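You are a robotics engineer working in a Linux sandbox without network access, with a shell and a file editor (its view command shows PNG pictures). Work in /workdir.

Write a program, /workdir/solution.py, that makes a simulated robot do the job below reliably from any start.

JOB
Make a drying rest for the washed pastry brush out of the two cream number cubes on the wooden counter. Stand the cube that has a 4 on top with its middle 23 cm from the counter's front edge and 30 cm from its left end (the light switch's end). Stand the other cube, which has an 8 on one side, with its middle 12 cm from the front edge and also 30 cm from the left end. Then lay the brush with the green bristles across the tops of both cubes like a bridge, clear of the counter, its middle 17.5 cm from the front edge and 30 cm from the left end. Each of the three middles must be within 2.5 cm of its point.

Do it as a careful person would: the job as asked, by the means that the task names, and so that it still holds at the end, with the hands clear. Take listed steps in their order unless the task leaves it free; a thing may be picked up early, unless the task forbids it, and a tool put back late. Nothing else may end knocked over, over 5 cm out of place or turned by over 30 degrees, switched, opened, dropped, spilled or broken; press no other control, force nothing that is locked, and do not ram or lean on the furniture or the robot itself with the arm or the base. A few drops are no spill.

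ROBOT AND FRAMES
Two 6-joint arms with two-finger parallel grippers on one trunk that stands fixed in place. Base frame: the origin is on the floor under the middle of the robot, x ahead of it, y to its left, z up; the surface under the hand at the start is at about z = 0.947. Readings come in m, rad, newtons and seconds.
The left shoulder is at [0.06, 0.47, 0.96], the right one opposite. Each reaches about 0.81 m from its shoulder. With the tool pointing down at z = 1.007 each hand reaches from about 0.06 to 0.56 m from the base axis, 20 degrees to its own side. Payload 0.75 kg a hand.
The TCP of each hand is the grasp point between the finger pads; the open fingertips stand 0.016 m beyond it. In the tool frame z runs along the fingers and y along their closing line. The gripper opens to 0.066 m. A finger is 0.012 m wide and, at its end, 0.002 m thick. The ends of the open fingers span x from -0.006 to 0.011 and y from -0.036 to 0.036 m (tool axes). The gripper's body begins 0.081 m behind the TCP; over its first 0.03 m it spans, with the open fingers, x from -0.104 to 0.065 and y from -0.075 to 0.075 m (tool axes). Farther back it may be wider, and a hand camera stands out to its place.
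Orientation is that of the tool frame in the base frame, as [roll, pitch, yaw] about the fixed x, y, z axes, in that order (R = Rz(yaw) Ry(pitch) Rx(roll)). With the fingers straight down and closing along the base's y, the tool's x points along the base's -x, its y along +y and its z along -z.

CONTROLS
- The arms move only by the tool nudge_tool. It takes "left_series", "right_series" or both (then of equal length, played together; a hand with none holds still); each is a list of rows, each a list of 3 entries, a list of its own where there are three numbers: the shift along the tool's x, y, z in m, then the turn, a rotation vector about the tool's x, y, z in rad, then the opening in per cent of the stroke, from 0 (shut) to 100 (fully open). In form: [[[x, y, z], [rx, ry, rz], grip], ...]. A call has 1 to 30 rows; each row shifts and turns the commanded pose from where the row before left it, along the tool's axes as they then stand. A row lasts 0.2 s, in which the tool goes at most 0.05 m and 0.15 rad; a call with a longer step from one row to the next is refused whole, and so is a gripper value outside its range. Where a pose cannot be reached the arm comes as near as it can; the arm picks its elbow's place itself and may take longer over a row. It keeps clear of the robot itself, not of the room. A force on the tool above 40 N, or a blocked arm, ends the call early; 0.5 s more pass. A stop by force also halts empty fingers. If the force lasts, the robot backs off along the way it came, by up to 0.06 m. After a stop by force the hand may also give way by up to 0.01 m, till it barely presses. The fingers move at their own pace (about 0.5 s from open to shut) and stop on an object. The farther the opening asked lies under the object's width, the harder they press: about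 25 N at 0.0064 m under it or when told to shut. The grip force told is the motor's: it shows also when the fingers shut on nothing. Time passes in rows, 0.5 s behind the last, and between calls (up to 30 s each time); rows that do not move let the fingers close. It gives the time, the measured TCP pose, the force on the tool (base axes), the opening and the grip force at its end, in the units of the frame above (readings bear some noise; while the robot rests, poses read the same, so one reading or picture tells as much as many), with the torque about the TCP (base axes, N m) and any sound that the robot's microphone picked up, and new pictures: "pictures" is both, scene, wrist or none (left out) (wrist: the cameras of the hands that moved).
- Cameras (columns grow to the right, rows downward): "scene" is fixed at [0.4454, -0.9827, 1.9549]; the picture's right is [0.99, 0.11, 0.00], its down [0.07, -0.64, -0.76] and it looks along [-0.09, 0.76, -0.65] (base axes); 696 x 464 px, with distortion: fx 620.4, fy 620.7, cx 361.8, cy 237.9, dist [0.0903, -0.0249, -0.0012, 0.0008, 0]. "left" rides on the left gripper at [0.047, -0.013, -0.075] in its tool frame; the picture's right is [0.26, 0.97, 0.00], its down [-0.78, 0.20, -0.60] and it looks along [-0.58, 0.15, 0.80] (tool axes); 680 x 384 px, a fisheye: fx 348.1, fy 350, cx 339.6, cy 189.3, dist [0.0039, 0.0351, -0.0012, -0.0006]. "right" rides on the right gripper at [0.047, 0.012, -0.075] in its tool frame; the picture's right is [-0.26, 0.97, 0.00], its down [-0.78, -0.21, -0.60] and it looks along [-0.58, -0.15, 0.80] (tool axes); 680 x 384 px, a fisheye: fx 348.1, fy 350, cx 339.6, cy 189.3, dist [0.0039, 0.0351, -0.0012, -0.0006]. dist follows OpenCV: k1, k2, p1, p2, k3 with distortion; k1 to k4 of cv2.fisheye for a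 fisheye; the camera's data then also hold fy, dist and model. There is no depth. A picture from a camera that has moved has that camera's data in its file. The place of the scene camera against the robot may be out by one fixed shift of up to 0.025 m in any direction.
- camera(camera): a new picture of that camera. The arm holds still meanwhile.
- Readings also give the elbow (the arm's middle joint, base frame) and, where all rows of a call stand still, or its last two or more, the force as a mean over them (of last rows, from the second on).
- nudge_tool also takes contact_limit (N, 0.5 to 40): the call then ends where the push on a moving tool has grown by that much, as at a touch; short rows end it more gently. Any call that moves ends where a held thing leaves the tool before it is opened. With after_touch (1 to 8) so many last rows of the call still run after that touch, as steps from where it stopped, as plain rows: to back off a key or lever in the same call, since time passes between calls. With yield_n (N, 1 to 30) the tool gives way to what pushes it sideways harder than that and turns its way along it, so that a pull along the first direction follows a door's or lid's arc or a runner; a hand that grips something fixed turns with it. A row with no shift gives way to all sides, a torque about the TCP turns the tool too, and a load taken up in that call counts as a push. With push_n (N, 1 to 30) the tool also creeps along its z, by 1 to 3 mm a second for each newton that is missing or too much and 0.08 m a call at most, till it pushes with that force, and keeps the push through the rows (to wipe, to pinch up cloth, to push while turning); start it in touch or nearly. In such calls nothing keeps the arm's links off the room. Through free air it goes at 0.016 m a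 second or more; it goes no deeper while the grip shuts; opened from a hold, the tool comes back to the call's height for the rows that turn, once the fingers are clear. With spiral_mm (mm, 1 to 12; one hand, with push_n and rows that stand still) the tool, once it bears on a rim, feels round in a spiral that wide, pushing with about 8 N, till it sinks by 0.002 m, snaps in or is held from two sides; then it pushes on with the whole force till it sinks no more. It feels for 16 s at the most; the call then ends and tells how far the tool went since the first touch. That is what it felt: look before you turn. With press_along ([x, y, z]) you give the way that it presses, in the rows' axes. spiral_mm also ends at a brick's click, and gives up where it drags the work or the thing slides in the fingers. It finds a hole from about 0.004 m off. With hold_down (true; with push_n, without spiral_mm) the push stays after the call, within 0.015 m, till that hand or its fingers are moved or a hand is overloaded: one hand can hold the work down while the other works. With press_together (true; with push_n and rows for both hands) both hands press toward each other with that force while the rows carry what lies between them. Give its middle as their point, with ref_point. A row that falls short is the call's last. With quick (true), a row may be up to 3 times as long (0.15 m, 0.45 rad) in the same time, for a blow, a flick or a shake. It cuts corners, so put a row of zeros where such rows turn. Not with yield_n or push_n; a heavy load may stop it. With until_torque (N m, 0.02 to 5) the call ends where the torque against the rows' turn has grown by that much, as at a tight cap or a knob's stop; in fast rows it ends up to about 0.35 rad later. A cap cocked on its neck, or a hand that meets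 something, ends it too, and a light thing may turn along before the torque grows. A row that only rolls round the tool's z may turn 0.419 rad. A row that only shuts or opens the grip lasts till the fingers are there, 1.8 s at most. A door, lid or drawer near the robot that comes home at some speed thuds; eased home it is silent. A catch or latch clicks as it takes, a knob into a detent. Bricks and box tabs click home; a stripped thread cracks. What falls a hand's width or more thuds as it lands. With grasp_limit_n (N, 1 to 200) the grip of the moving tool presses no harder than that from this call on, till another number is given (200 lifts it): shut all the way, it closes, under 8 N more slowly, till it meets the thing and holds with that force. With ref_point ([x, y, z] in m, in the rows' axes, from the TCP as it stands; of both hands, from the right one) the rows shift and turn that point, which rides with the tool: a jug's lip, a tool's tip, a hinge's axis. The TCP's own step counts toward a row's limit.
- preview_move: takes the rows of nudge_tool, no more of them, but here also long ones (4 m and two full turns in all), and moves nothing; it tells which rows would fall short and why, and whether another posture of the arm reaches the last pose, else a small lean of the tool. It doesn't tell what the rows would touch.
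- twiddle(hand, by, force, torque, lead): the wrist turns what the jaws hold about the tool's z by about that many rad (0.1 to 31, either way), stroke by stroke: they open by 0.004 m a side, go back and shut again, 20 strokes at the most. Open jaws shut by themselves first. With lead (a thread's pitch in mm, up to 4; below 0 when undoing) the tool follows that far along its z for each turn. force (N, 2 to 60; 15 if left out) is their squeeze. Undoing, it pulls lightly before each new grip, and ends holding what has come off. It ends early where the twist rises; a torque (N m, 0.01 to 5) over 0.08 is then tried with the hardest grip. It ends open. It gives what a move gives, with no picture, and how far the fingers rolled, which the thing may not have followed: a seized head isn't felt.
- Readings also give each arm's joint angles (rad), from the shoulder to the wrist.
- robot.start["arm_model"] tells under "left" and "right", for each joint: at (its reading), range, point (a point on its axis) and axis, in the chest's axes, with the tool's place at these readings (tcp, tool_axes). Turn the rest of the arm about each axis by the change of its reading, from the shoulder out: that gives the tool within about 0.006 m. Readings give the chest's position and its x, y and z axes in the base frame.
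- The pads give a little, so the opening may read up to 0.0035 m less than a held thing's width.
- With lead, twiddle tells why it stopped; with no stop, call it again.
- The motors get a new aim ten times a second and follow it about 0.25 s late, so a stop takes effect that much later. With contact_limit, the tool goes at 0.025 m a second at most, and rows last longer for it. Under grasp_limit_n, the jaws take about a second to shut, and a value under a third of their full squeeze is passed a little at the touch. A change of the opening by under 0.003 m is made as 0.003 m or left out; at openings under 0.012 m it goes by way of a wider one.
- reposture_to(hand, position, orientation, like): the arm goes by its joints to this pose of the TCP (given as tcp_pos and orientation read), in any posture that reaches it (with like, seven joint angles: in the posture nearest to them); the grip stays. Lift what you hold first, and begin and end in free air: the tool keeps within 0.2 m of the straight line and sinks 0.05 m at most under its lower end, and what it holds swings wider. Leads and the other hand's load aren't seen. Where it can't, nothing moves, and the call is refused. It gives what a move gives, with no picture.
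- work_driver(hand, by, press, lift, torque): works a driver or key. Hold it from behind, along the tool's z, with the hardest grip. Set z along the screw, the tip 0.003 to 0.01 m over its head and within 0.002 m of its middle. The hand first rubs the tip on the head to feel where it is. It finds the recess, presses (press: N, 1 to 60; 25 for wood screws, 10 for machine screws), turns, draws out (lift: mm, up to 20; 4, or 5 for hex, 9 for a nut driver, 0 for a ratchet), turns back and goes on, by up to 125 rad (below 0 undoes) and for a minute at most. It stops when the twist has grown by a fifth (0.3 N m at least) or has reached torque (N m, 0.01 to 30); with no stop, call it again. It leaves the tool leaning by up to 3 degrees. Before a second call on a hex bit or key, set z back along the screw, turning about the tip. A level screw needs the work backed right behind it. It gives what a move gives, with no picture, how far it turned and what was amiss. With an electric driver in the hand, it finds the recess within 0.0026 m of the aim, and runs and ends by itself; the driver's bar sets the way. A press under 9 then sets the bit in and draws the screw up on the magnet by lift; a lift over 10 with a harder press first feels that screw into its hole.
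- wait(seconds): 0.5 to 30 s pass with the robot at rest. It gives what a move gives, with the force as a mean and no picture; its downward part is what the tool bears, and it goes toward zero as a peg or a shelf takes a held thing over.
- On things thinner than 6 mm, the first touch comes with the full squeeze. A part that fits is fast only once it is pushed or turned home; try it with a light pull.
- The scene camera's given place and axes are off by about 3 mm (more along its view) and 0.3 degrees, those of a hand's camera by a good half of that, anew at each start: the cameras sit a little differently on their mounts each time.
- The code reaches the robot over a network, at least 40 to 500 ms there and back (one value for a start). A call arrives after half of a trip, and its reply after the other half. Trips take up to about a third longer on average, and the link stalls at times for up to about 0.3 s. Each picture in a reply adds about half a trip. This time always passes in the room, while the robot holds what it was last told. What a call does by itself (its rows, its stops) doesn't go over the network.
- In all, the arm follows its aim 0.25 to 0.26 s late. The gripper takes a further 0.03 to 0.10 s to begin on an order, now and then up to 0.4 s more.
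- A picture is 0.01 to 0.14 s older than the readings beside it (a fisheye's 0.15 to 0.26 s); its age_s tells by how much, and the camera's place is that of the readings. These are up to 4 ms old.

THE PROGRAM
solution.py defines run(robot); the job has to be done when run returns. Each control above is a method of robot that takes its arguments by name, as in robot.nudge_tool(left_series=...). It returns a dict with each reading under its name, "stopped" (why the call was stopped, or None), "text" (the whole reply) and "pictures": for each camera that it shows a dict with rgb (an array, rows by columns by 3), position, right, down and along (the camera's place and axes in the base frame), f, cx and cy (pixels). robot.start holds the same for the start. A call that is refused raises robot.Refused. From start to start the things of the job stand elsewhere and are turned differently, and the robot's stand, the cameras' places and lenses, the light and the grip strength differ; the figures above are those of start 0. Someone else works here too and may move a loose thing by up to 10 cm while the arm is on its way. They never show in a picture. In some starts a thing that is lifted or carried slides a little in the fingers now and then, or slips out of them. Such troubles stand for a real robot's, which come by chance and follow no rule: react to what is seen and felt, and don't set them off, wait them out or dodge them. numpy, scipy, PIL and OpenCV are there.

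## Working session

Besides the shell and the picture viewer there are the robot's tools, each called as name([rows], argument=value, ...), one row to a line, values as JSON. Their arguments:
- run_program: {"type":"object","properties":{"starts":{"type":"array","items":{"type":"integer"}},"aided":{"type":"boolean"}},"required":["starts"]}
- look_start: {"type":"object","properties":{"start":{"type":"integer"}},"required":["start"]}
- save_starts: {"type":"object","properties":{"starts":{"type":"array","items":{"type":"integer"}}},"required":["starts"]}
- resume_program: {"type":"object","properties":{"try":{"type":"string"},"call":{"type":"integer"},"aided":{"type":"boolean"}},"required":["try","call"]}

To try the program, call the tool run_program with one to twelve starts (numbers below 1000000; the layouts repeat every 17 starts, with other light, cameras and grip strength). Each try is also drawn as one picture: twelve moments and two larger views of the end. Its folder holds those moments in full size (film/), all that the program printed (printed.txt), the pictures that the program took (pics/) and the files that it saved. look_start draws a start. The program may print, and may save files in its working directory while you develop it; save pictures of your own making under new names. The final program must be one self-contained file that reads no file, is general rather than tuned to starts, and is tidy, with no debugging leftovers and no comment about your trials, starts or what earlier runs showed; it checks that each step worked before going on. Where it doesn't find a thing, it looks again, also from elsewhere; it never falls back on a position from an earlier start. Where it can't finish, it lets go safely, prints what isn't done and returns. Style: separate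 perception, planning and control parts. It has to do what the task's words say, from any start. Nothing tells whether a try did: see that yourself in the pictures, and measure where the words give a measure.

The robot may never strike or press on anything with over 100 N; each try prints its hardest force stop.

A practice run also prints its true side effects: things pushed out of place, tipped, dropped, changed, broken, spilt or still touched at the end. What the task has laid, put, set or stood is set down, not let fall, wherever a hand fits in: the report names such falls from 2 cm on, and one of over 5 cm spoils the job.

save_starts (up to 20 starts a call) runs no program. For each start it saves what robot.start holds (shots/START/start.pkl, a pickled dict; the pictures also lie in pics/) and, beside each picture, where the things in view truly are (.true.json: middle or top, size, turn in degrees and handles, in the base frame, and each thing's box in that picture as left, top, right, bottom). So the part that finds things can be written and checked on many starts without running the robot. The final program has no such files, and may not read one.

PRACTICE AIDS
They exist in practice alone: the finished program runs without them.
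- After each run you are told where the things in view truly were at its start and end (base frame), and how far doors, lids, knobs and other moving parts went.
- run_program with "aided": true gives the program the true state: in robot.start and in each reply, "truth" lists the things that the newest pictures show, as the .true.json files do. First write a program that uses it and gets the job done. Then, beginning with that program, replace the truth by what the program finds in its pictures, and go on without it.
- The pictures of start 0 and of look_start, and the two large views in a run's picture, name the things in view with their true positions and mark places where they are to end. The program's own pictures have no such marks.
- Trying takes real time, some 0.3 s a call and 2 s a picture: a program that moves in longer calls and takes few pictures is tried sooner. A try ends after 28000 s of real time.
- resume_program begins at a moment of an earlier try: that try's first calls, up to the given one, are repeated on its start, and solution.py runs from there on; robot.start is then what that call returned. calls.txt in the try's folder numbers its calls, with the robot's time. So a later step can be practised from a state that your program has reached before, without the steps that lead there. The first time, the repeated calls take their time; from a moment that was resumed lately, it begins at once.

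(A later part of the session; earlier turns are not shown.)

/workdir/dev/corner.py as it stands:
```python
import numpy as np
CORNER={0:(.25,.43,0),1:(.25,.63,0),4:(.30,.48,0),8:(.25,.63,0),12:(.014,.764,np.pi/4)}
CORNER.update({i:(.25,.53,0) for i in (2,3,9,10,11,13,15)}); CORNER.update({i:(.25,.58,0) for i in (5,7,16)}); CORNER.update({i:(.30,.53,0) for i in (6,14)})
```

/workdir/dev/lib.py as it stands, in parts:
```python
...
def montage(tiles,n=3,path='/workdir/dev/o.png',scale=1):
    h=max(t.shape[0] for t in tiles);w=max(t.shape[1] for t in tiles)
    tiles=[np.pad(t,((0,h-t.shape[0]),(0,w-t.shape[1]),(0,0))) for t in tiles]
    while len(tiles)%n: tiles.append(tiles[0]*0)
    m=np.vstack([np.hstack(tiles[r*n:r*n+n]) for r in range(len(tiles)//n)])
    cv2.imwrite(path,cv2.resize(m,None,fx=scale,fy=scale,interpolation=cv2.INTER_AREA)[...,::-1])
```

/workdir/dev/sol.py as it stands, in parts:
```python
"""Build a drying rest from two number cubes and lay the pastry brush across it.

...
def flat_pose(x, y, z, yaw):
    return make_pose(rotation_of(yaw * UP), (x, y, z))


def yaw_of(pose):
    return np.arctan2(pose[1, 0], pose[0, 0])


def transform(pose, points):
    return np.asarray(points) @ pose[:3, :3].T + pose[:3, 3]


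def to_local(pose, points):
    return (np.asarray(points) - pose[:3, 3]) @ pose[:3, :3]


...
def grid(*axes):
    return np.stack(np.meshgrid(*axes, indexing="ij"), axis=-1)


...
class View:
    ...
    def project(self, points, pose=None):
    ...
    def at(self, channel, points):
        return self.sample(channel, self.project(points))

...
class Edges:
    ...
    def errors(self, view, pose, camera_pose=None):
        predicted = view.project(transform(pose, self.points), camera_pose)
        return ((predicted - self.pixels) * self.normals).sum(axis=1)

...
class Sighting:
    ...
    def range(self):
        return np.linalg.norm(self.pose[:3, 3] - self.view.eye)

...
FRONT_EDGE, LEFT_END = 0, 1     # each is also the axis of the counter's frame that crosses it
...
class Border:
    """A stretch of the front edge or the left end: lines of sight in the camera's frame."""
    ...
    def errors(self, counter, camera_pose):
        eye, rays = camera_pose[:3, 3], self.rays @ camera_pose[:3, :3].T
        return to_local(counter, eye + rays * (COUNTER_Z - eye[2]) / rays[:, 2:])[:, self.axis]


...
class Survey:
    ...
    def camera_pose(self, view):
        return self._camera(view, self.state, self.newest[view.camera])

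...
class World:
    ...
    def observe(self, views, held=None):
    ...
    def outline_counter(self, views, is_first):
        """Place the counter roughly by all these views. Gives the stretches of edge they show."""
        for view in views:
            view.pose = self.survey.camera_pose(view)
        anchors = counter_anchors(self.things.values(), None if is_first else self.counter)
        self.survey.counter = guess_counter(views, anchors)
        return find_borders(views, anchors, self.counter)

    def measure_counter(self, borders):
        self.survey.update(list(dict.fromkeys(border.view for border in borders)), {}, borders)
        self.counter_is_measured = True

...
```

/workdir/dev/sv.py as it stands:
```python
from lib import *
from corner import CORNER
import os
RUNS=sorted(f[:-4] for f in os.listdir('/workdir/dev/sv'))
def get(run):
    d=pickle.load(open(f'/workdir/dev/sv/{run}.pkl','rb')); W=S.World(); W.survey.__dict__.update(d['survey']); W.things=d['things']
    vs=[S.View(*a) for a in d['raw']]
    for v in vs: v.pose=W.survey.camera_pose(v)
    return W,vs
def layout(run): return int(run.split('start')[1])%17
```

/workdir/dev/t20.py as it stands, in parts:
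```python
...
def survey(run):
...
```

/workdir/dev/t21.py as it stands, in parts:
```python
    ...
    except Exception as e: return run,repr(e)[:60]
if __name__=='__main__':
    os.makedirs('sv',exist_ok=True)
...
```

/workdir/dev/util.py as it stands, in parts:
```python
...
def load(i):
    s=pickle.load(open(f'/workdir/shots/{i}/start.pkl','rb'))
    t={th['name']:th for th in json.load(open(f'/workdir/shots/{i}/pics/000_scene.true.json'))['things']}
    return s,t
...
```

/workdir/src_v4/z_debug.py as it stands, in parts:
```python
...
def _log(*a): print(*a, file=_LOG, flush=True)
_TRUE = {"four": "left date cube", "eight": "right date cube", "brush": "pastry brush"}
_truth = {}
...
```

View /workdir/dev/o.png

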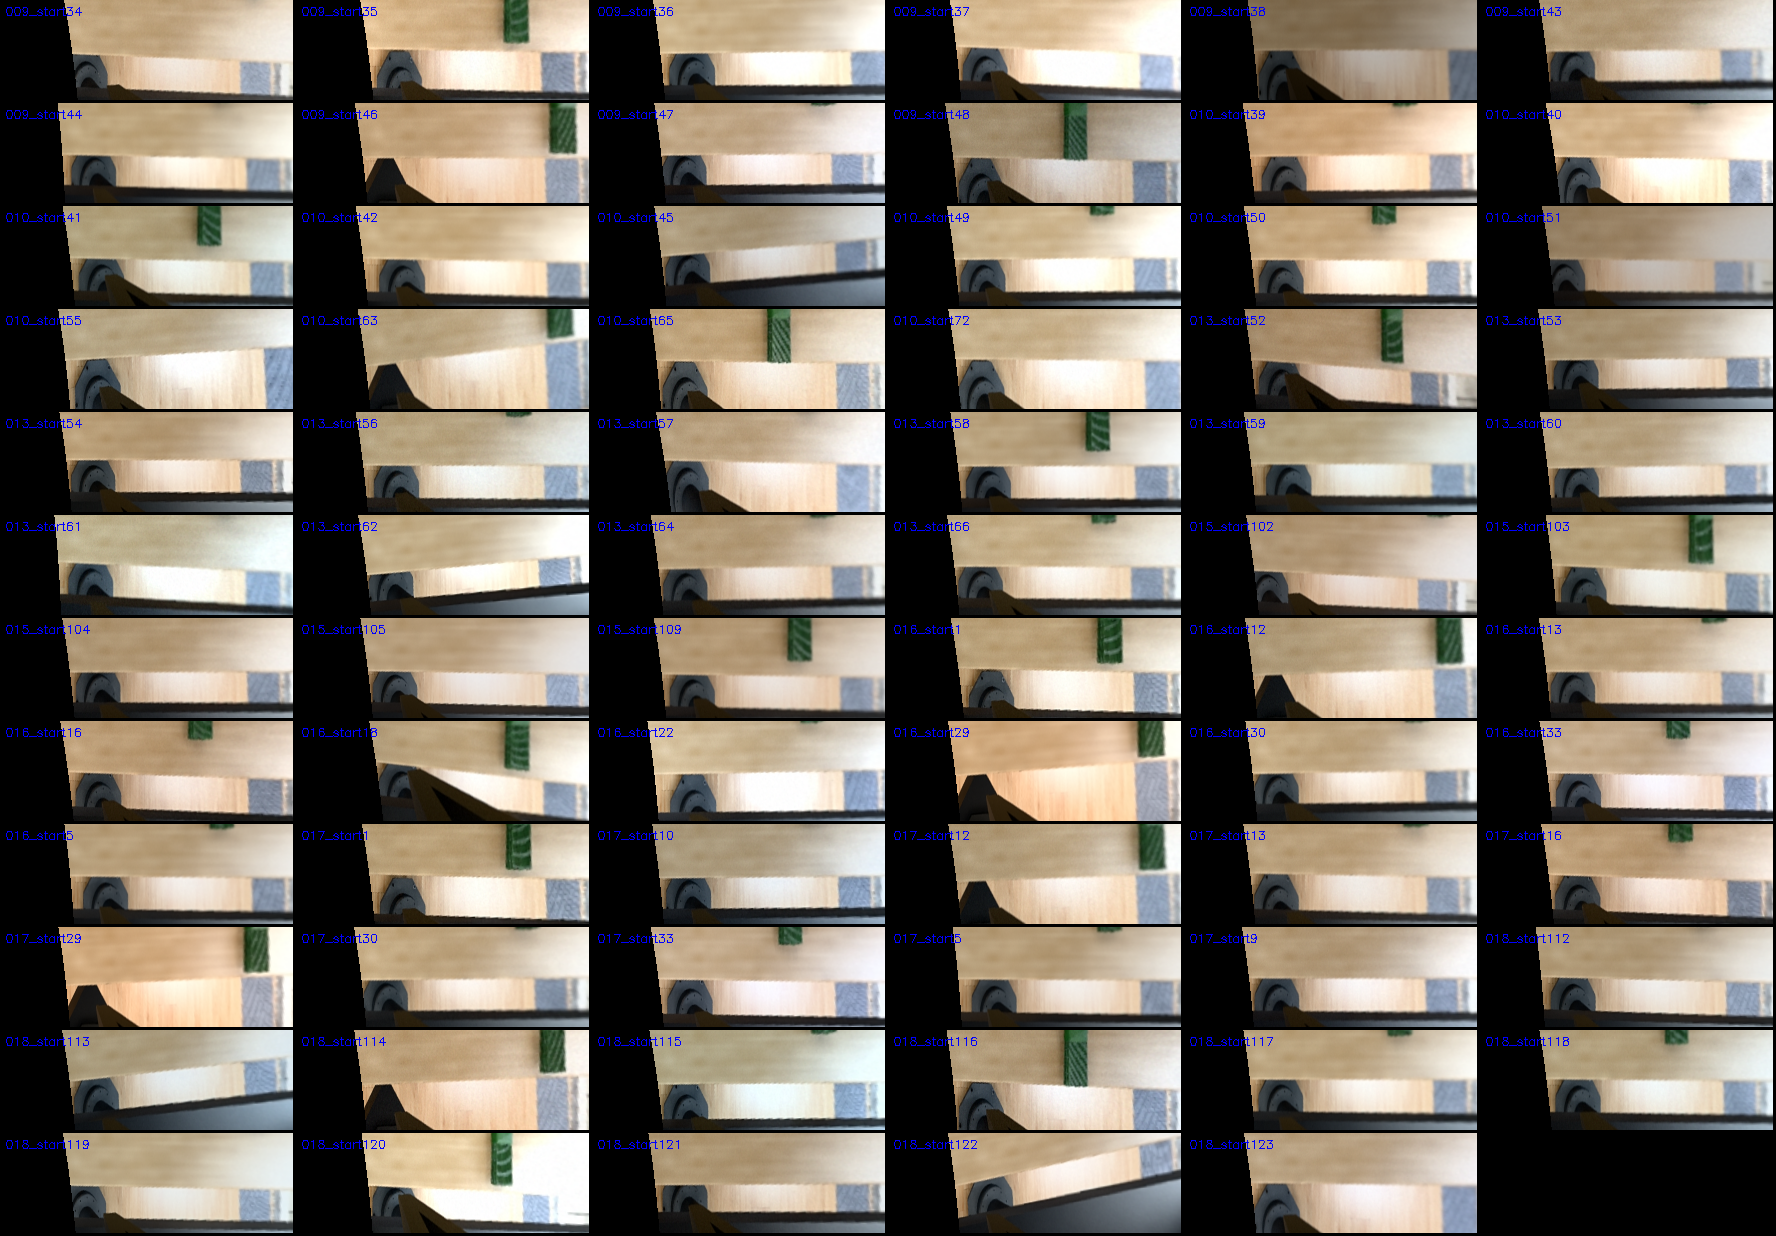

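```bash
cd /workdir/dev; cat > t22.py <<'EOF'
from sv import *
tiles=[]
def strip(v,c,axis):
    st=np.arange(0.015,0.6 if axis==0 else 0.42,0.003); off=np.arange(0.05,-0.05,-0.001)
    g=S.grid(off,-st,[0])[:,:,0] if axis==0 else S.grid(-off,st,[0])[:,:,0][...,[1,0,2]]
    pts=S.transform(c,g)
    return np.nan_to_num(np.stack([v.at(np.ascontiguousarray(v.rgb[...,i]),pts) for i in range(3)],-1)).astype(np.uint8)
for run in RUNS[13::3]:
    W,vs=get(run); c=W.counter; L=[v for v in vs if v.camera=='left']; sc=[v for v in vs if v.camera=='scene']
    im=np.hstack([np.pad(s,((0,3),(0,3),(0,0))) for s in (strip(L[1],c,0),strip(L[1],c,1),strip(L[2],c,1),strip(sc[0],c,0),strip(sc[0],c,1))])
    cv2.putText(im,run,(5,15),0,.4,(0,0,255),1); tiles.append(im)
montage(tiles,2)
EOF
python t22.py
```

```text
(no output)
```

View /workdir/dev/o.png

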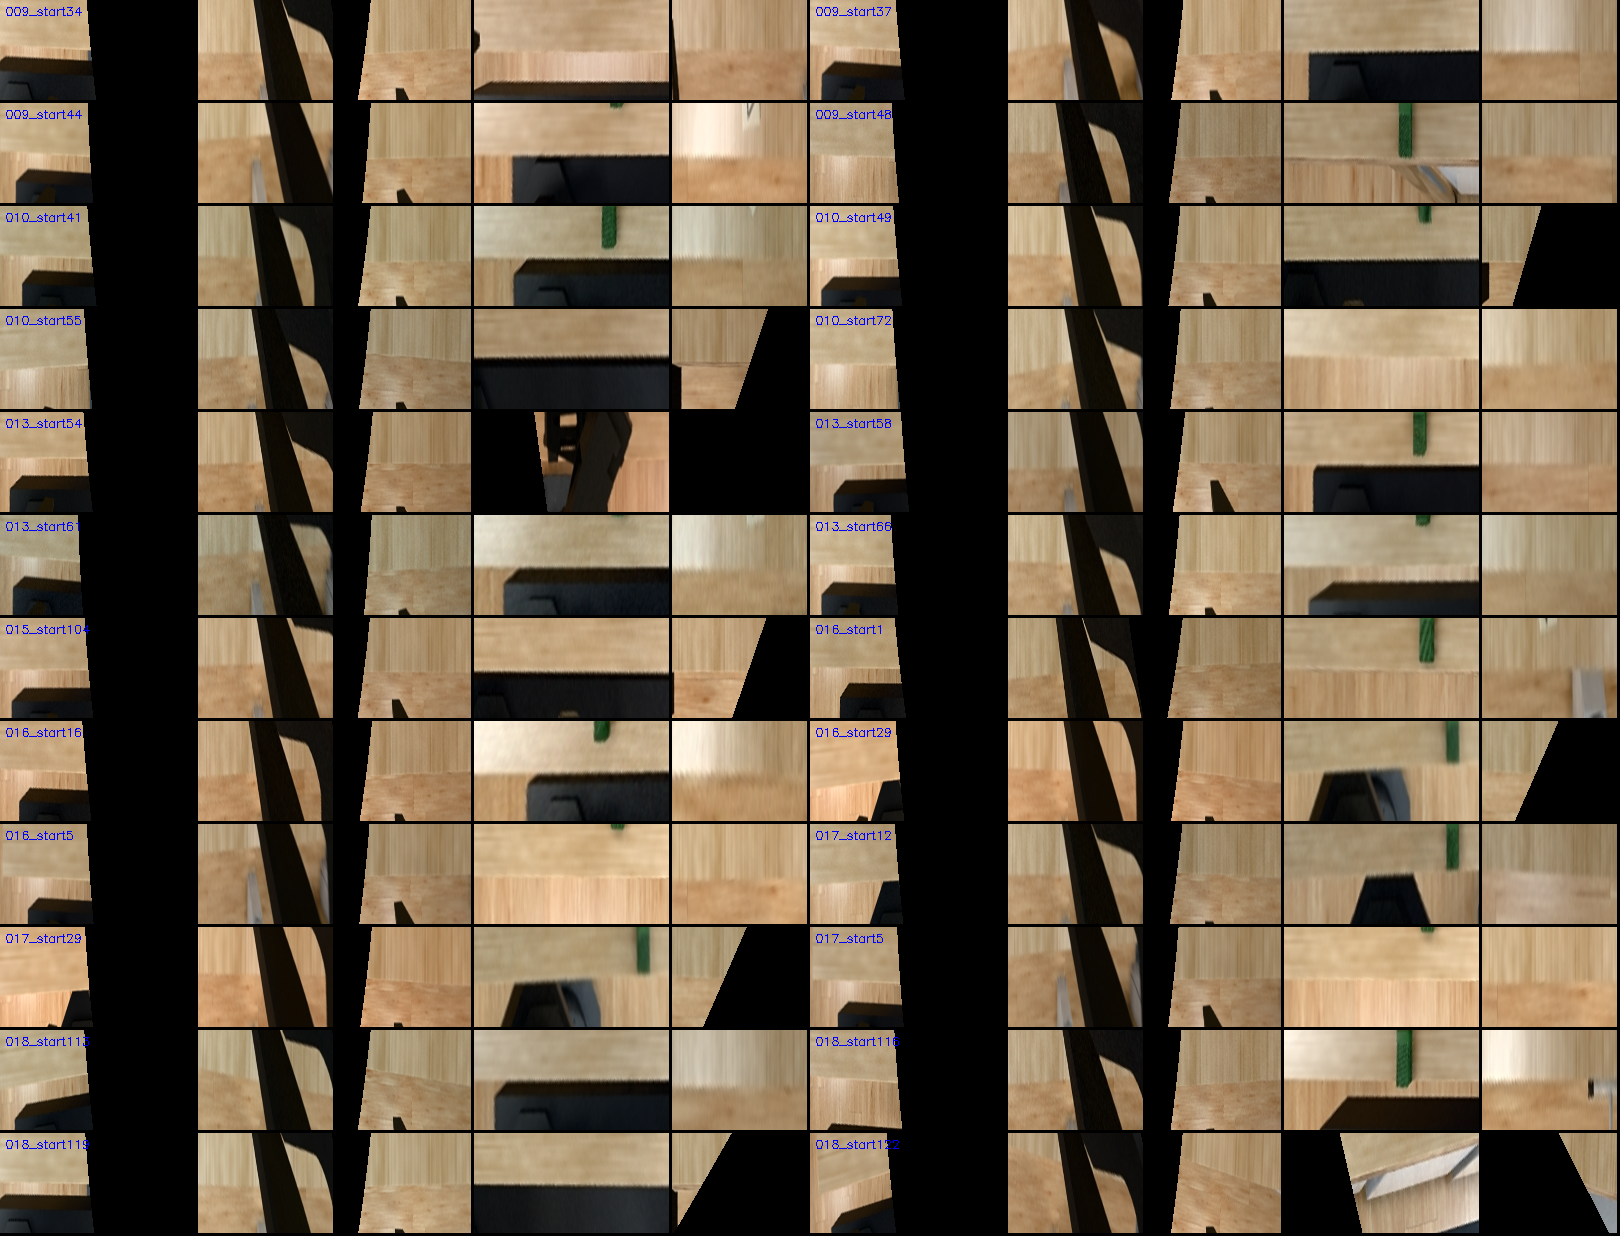

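```bash
cd /workdir/dev; cp -r ../src ../src_v5; ls ../shots | head -50 | tr '\n' ' '; cat util.py | head -40; cat > t23.py <<'EOF'
# evaluate the survey with a given tracer
from sv import *
from multiprocessing import Pool
import importlib
TRUE={}
for s in sorted(os.listdir('/workdir/shots')):
    if not s.isdigit(): continue
    for f in glob.glob(f'/workdir/shots/{s}/pics/*.true.json'):
        j=json.load(open(f)); 
        for t in (j if isinstance(j,list) else j.get('things',[])):
            n={"left date cube":"four","right date cube":"eight","pastry brush":"brush"}.get(t['name'])
            if n: TRUE.setdefault(int(s)%17,{})[n]=np.array(t.get('centre',t.get('middle')))
def one(run):
    W,vs=get(run); T=CORNER[layout(run)]; TC=S.flat_pose(T[0],T[1],S.COUNTER_Z,T[2])
    b=W.outline_counter(vs,False); W.measure_counter(b); W.observe(vs[-2:]); c=W.counter
    res=[round(float(np.abs(x.errors(c,W.survey.camera_pose(x.view))).mean()*1e3)) for x in b]
    g=np.array([.175,-.3,0]); e=(S.to_local(TC,S.transform(c,g))-g)[:2]*1e3
    return run,e,np.degrees(S.yaw_of(c)-T[2]),' '.join('%s%d%s:%d(%d)'%(x.view.camera[0],x.axis,'' if x.view.tool is None else 'abcd'[[v for v in vs if v.camera=='left'].index(x.view)] if x.view.camera=='left' else 'r',len(x.rays),r) for x,r in zip(b,res)),max(res)
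if __name__=='__main__':
    if len(sys.argv)>1 and sys.argv[1]!='-': importlib.import_module(sys.argv[1])
    with Pool(2) as p: out=p.map(one,RUNS[13:],1)
    for run,e,y,s,m in out:
        if np.hypot(*e)>9 or m>5 or len(sys.argv)>2: print(run,e.round(),round(y,1),s)
    E=np.array([o[1] for o in out]); print('mean',E.mean(0).round(1),'rms',np.sqrt((E**2).mean(0)).round(1),'max',np.abs(E).max(0).round(),'yaw rms',np.std([o[2] for o in out]).round(2),'borders',np.mean([len(o[3].split()) for o in out]))
EOF
time OMP_NUM_THREADS=1 python t23.py
```

```text
0 1 10 11 12 13 14 15 16 17 18 19 2 20 21 22 23 24 25 26 27 28 29 3 30 31 32 33 4 5 6 7 8 9 import pickle, json, numpy as np, cv2
from scipy.spatial.transform import Rotation as Rot
def load(i):
    s=pickle.load(open(f'/workdir/shots/{i}/start.pkl','rb'))
    t={th['name']:th for th in json.load(open(f'/workdir/shots/{i}/pics/000_scene.true.json'))['things']}
    return s,t
def camR(p): 
    R=np.array([p['right'],p['down'],p['along']],float).T
    u,_,v=np.linalg.svd(R); return u@v
def project(p,X,R=None,pos=None):
    R=camR(p) if R is None else R; pos=np.array(p['position']) if pos is None else pos
    Y=(np.asarray(X,float)-pos)@R
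    d=p['dist']
    if p['model']=='fisheye':
        r=np.hypot(Y[...,0],Y[...,1])+1e-12; th=np.arctan2(r,Y[...,2]); t2=th*th
        s=th*(1+t2*(d[0]+t2*(d[1]+t2*(d[2]+t2*d[3]))))/r
        x,y=Y[...,0]*s,Y[...,1]*s
    else:
        a,b=Y[...,0]/Y[...,2],Y[...,1]/Y[...,2]; r2=a*a+b*b
        k=1+r2*(d[0]+r2*(d[1]+r2*d[4]))
        x=a*k+2*d[2]*a*b+d[3]*(r2+2*a*a); y=b*k+d[2]*(r2+2*b*b)+2*d[3]*a*b
    return np.stack([x*p['f']+p['cx'],y*p['fy']+p['cy']],-1)
def ortho(p,x0,x1,y0,y1,z,res=0.001,R=None,pos=None):
    xs=np.arange(x1,x0,-res); ys=np.arange(y1,y0,-res)
    X=np.stack([np.repeat(xs[:,None],len(ys),1),np.repeat(ys[None],len(xs),0),np.full((len(xs),len(ys)),z)],-1)
    uv=project(p,X,R,pos).astype(np.float32)
    return cv2.remap(p['rgb'],uv[...,0],uv[...,1],cv2.INTER_CUBIC)
def cube_corners(c,yaw,s=0.05):
    R=Rot.from_euler('z',yaw).as_matrix()
    return np.array([[a,b,d] for a in(-1,1) for b in(-1,1) for d in(-1,1)])*s/2@R.T+np.array(c)
EDGES=[(0,1),(2,3),(4,5),(6,7),(0,2),(1,3),(4,6),(5,7),(0,4),(1,5),(2,6),(3,7)]
009_start47 [-7.  5.] -0.6 l0a:11(1) l1a:15(3) l1b:17(6) l0d:20(19) l0b:32(2) l1c:35(2) s1:42(2) s0:63(9)
013_start62 [5. 8.] 0.3 l1b:18(1) l0d:20(1) l1c:34(1) l0b:35(1) s1:33(2)
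018_start112 [-14.   3.] -0.9 l1a:19(1) l1b:19(9) l0d:21(20) l0b:31(4) l1c:35(1) s1:26(3) s0:74(9)
018_start120 [9. 3.] -0.7 l0d:11(22) l1b:19(1) l0b:26(2) l1c:37(3) s1:45(2) s0:51(4)
018_start122 [-20.   5.] -2.0 l1b:15(3) l0b:22(7) l0d:24(12) l1c:37(3)
mean [-0.8  2. ] rms [4.  3.5] max [20.  8.] yaw rms 0.46 borders 6.549295774647887
real	0m50.914s
user	1m35.898s
sys	0m3.143s
```

```bash
cd /workdir/dev; cat > nt1.py <<'EOF'
from sv import *
from scipy.ndimage import maximum_filter1d, uniform_filter1d
from sol import grid, to_local, Border, FRONT_EDGE, LEFT_END
P=dict(t=0.012,l=0.12,gap=8)
DBG={}
def trace_border(view, evidence, corner, axis):
    inward, along = (corner[:3, 0], -corner[:3, 1])[::1 if axis == FRONT_EDGE else -1]
    stations = np.arange(0.015, 0.6 if axis == FRONT_EDGE else 0.42, 0.008)
    offsets = np.arange(0.06, -0.06, -0.001)
    points = corner[:3, 3] + grid(stations, offsets) @ np.array([along, inward])
    def mean_at(channel, shifts):
        return np.mean([view.at(channel, points + shift * inward) for shift in shifts], axis=0)
    shifts = np.linspace(0.001, 0.007, 4)
    light = np.log(view.light + 4)
    tint_step = mean_at(view.tint, shifts) - mean_at(view.tint, -shifts)
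    light_step = mean_at(light, shifts) - mean_at(light, -shifts)
    step = np.nan_to_num(np.hypot(np.maximum(tint_step,0) / P['t'], light_step / P['l']))
    is_counter = mean_at(np.float32(view.is_wood), shifts + 0.004) > 0.9
    is_free = view.at(np.float32(view.fingers), points) < 0.1
    is_edge = (step > 1) & (step == maximum_filter1d(step, 13, axis=1)) & is_counter & is_free
    rows, cuts = np.nonzero(is_edge)
    DBG[view,axis]=(step,is_edge)
    if len(rows) < 8: return None
    lines = offsets[cuts] - np.linspace(-0.2, 0.2, 41)[:, None] * stations[rows]
    agree = (np.abs(lines[:, :, None] - lines[:, None, :]) < 0.002).reshape(-1, len(rows))
    counts = agree.sum(axis=1)
    best = agree[counts.argmax()]
    # a run that lies inside the best one takes its place
    k=counts.argmax()//len(rows); off=lines[k][best].mean()
    inner = agree & (lines[k] > off + 0.008)
    if inner.sum(axis=1).max() >= max(8, 0.5*best.sum()):
        best = inner[inner.sum(axis=1).argmax()]
    if best.sum() < (8 if view.tool is not None else 16):
        return None
    return Border(axis, view, to_local(view.pose, points[rows, cuts][best]))
S.trace_border=trace_border
EOF
time OMP_NUM_THREADS=1 python t23.py nt1 all
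```

```text
Still running in the background as job /tmp/bash_jobs.1000/9a1f30bb267d (pid 6814).
```

```bash
kill -- -$(cat /tmp/bash_jobs.1000/9a1f30bb267d/pid); cd /workdir/dev; sed -i 's/^    DBG\[view,axis\].*$//' nt1.py; time OMP_NUM_THREADS=1 timeout 300 python t23.py nt1 all
```

```text
009_start34 [-1.  4.] 0.0 l1a:13(3) l1b:18(1) l0a:20(2) l0b:32(3) l1c:39(1) l0d:40(1) s1:34(1) s0:65(1)
009_start35 [2. 5.] -0.3 l1a:10(2) l1b:16(1) l0b:33(1) l0d:35(1) l1c:37(2) s1:37(3) s0:56(1)
009_start36 [-3.  2.] 0.6 l1b:16(1) l0b:32(1) l0d:38(0) l1c:39(1)
009_start37 [-4.  1.] -0.2 l1b:19(1) l0d:21(1) l0b:33(2) l1c:38(1) s1:37(1) s0:70(1)
009_start38 [-3.  5.] -0.2 l1b:18(1) l1a:30(4) l0b:33(1) l1c:40(1) l0d:51(1) s1:39(1) s0:69(1)
009_start43 [-2.  1.] 0.2 l0b:17(1) l1b:19(1) l1a:24(1) l1c:30(4) l0d:41(1) s1:21(2) s0:74(1)
009_start44 [-3.  1.] -0.1 l1b:22(2) l0b:34(2) l1c:39(1) l1a:40(1) l0d:51(1) s1:30(2) s0:73(1)
009_start46 [1. 1.] -0.5 l1b:18(1) l0b:31(1) l1c:32(1) l0d:38(1) s1:26(1) s0:59(1)
009_start47 [4. 6.] 0.2 l0a:15(1) l1a:15(1) l1b:17(1) l0b:32(1) l1c:38(1) l0d:41(1) s1:22(1) s0:53(1)
009_start48 [-0.  4.] -0.6 l1b:16(1) l0b:32(1) l1c:39(1) l0d:39(1) s1:39(1)
010_start39 [-2. -1.] 0.5 l1b:18(4) l1a:26(2) l0d:32(1) l0b:34(1) l1c:40(1) s1:41(1) s0:72(1)
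010_start40 [-0.  2.] 0.3 l1a:14(1) l1b:15(3) l0d:28(0) l0b:32(2) l1c:38(1) s1:28(1) s0:62(1)
010_start41 [1. 2.] -0.2 l1b:17(1) l1a:18(1) l0b:35(1) l1c:38(2) l0d:42(0) s1:30(1) s0:64(1)
010_start42 [-1. -2.] 0.1 l0a:16(1) l1a:16(2) l1b:19(1) l0b:32(1) l1c:39(0) l0d:41(1) s1:17(1) s0:66(1)
010_start45 [1. 7.] 0.3 l1a:17(2) l1b:19(1) l0b:29(1) l1c:37(1) l0d:47(1) s1:19(2) s0:70(2)
010_start49 [-4.  1.] 0.3 l1b:19(2) l1a:31(1) l0d:32(1) l0b:33(1) l1c:40(1) s1:16(1) s0:74(1)
010_start50 [1. 6.] 0.2 l1b:17(1) l0d:31(1) l0b:32(1) l1c:33(1) l1a:48(1) s1:31(1) s0:66(1)
010_start51 [3. 6.] 0.2 l1a:12(1) l1b:17(1) l0a:20(1) l0b:27(1) l0d:30(1) l1c:34(1) s1:29(1) s0:74(0)
010_start55 [-4.  1.] 0.4 l1b:18(1) l1a:20(2) l0b:31(2) l1c:38(1) l0d:50(2) s0:73(1)
010_start63 [-1.  1.] 0.1 l1a:14(1) l1b:17(1) l0b:31(1) l0d:37(1) l1c:38(1) s1:40(1)
010_start65 [-1.  4.] -0.2 l1b:18(1) l0d:29(1) l0b:33(1) l1c:39(1) s1:22(1) s0:57(1)
010_start72 [-4.  4.] -0.5 l1b:19(1) l1a:22(2) l0b:31(1) l1c:39(1) l0d:40(1) s1:26(1) s0:57(1)
013_start52 [0. 4.] -0.8 l1a:10(1) l1b:11(2) l0d:31(1) l0b:37(1) l1c:37(2) s1:25(1) s0:62(2)
013_start53 [-2.  2.] 0.6 l1b:18(1) l0b:24(1) l1c:30(3) l0d:45(0) s1:37(2)
013_start54 [-2.  1.] -0.1 l0a:17(2) l1b:20(3) l1a:25(2) l1c:31(1) l0b:32(1) l0d:45(1) s0:45(2)
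013_start56 [-3. -1.] 0.3 l1b:16(1) l1a:28(2) l0b:33(1) l0d:38(2) l1c:39(1) s0:65(1)
013_start57 [1. 2.] 0.2 l1b:18(2) l0b:35(2) l0d:36(1) l1c:37(2) s1:23(3) s0:65(1)
013_start58 [2. 3.] 0.2 l1b:19(1) l0b:35(1) l1c:38(1) l0d:40(1) s1:33(1) s0:68(1)
013_start59 [-1. -2.] -0.0 l1b:20(1) l1a:29(3) l0b:33(1) l1c:39(1) l0d:41(1) s1:23(1) s0:71(1)
013_start60 [-2.  3.] 0.5 l1b:18(2) l0b:25(1) l1c:40(2) l0d:45(0) s1:31(2)
013_start61 [-6. -0.] -0.5 l1b:17(2) l0b:30(3) l1c:33(1) l0d:53(1) s1:25(2) s0:70(2)
013_start62 [3. 8.] 0.2 l1b:18(1) l0b:34(1) l0d:36(0) l1c:39(1) s1:47(1)
013_start64 [1. 6.] 0.3 l1a:12(1) l1b:16(1) l0a:20(2) l0b:32(1) l1c:39(1) l0d:45(1) s1:16(1) s0:69(1)
013_start66 [-2.  3.] 0.0 l0a:17(2) l1a:17(2) l1b:19(3) l0b:32(1) l1c:38(2) l0d:47(0) s1:17(1) s0:67(1)
015_start102 [1. 4.] 0.1 l1b:17(1) l0b:33(2) l1c:37(1) l0d:42(1) s1:48(1) s0:74(2)
015_start103 [1. 2.] -1.0 l0a:14(1) l0b:14(2) l1b:17(2) l1a:18(1) l1c:36(2) l0d:36(1) s0:68(2)
015_start104 [-5. -0.] 0.1 l1a:15(1) l0a:16(1) l1b:18(2) l0b:33(2) l1c:40(1) l0d:47(1) s1:28(1) s0:74(1)
015_start105 [-2.  2.] -0.2 l1b:18(3) l0b:35(1) l1c:36(1) l0d:36(1) s1:21(1)
015_start109 [-1.  1.] -0.1 l1a:13(1) l0a:18(1) l1b:18(2) l0b:31(3) l1c:39(1) l0d:39(0) s1:27(1) s0:56(2)
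016_start1 [1. 5.] -0.4 l0a:9(1) l1b:16(1) l1a:19(1) l1c:30(3) l0b:34(1) l0d:39(1) s1:26(3)
016_start12 [0. 2.] -0.1 l1b:17(1) l1c:31(1) l0b:32(1) l0d:43(1) s0:48(2) s1:48(1)
016_start13 [-2.  3.] -0.4 l1b:17(1) l1a:19(1) l0b:31(3) l1c:35(1) l0d:43(3) s0:54(4)
016_start16 [-2.  4.] -0.4 l1b:17(1) l1a:23(2) l0b:32(1) l1c:37(1) l0d:44(1) s1:31(1) s0:70(1)
016_start18 [1. 3.] -0.6 l0b:13(1) l1b:19(1) l1a:32(1) l1c:37(2) s1:31(1) s0:67(2)
016_start22 [-4. -4.] 0.8 l1b:15(4) l0b:31(1) l1c:41(3) l1a:45(1) l0d:55(1) s1:31(1)
016_start29 [2. 3.] 0.9 l1b:20(1) l0d:26(1) l0b:27(2) l1c:38(1) s1:20(1) s0:45(1)
016_start30 [3. 9.] 0.5 l1a:12(1) l1b:17(1) l0a:22(1) l0b:31(0) l1c:37(0) l0d:50(0) s1:27(1) s0:68(1)
016_start33 [-5.  4.] -0.6 l0a:8(1) l1b:17(1) l1a:27(1) l0b:33(3) l1c:38(1) l0d:39(3) s0:48(4)
016_start5 [-3. -0.] -0.1 l1b:18(2) l0b:33(1) l1c:40(1) l0d:46(1) l1a:48(1) s1:39(1) s0:73(1)
017_start1 [1. 4.] -0.5 l0a:9(1) l1b:16(1) l1a:20(1) l1c:27(3) l0b:33(1) l0d:35(1) s1:27(3)
017_start10 [-4.  3.] 0.0 l1a:16(1) l1b:19(2) l0b:33(1) l1c:33(1) l0d:44(1) s0:74(1)
017_start12 [0. 2.] -0.0 l1b:17(1) l1c:31(1) l0b:32(1) l0d:42(1) s0:44(2) s1:48(1)
017_start13 [-3.  4.] -0.8 l1b:17(1) l1a:18(1) l0b:33(3) l1c:36(1) l0d:45(3) s0:53(5)
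017_start16 [-2.  3.] -0.3 l1b:17(1) l1a:23(1) l0b:32(1) l1c:39(0) l0d:45(1) s1:31(1) s0:70(1)
017_start29 [2. 2.] 0.7 l1b:18(1) l0d:25(1) l0b:26(1) l1c:38(1) s1:19(1) s0:44(1)
017_start30 [2. 8.] 0.3 l1a:12(1) l1b:16(1) l0a:22(1) l0b:31(0) l1c:37(1) l0d:50(1) s1:28(1) s0:68(1)
017_start33 [-5.  4.] -0.6 l0a:8(1) l1b:17(1) l1a:27(1) l0b:33(3) l0d:38(3) l1c:39(1) s0:49(4)
017_start5 [-3.  0.] -0.1 l1b:18(2) l0b:33(1) l1c:39(1) l0d:46(1) l1a:47(1) s1:38(1) s0:73(0)
017_start9 [-3.  1.] -0.1 l0a:15(2) l1b:18(2) l1a:27(1) l0b:33(0) l1c:37(3) l0d:42(0) s1:40(1) s0:66(0)
018_start112 [-5.  1.] -0.2 l1a:19(1) l1b:19(3) l1c:30(2) l0b:32(2) l0d:45(1) s1:32(1) s0:72(1)
018_start113 [1. 8.] 0.5 l1a:13(1) l1b:18(1) l0b:33(0) l1c:39(1) l0d:41(1) s1:29(2) s0:71(1)
018_start114 [2. 0.] 0.3 l1b:18(1) l0b:31(1) l1c:33(1) l0d:37(1) s1:20(1) s0:51(1)
018_start115 [1. 6.] 0.3 l1a:13(2) l1b:18(1) l0a:19(1) l0b:23(1) l1c:32(1) l0d:44(1) s1:23(1) s0:74(1)
018_start116 [-2.  2.] -0.5 l1a:12(2) l1b:19(1) l0b:33(1) l0d:35(2) l1c:39(1) s1:36(2) s0:60(1)
018_start117 [-3.  1.] 0.3 l1b:19(3) l1a:22(1) l0b:33(2) l1c:39(1) l0d:49(0) s1:37(1) s0:70(1)
018_start118 [0. 1.] -0.2 l1b:17(1) l1c:32(2) l0b:33(2) l0d:41(1) l1a:44(2) s1:21(33)
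018_start119 [-1.  4.] 0.0 l1b:18(1) l0b:32(3) l1c:34(1) l0d:40(1) s0:74(2)
018_start120 [11.  4.] -0.5 l1a:9(3) l0d:15(38) l1b:19(1) l0b:27(2) l1c:34(4) s1:25(2) s0:55(5)
018_start121 [-5.  1.] 0.4 l1b:19(1) l0b:23(1) l1c:31(2) l0d:47(1) s1:34(2) s0:71(1)
018_start122 [-1.  1.] 0.3 l1b:15(1) l0b:26(1) l1c:37(1) l0d:45(1)
018_start123 [-3.  4.] -0.2 l1b:17(1) l1a:20(2) l0b:33(1) l1c:40(1) l0d:50(1) s1:23(2) s0:64(1)
mean [-0.8  2.7] rms [2.8 3.7] max [11.  9.] yaw rms 0.4 borders 6.605633802816901
real	0m52.593s
user	1m39.066s
sys	0m3.048s
```

```bash
cd /workdir/dev; cat > t24.py <<'EOF'
from sv import *
import importlib
if sys.argv[1]!='-': importlib.import_module(sys.argv[1])
tiles=[]
for run in sys.argv[2:]:
    W,vs=get(run); b=W.outline_counter(vs,False)
    for v in [vs[-1]]+[x.view for x in b if x.view.tool is None]:
        im=v.rgb.astype(np.uint8).copy()
        for x in b:
            if x.view is v:
                for p in v.project(S.transform(v.pose,x.rays)): cv2.circle(im,tuple(np.int32(p.round())),2,(255,0,0) if x.axis==0 else (0,0,255),-1)
        cv2.putText(im,run,(5,15),0,.5,(0,255,255),1); tiles.append(im)
montage(tiles,3,scale=.9)
EOF
python t24.py nt1 018_start120 018_start118
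```

```text
(no output)
```

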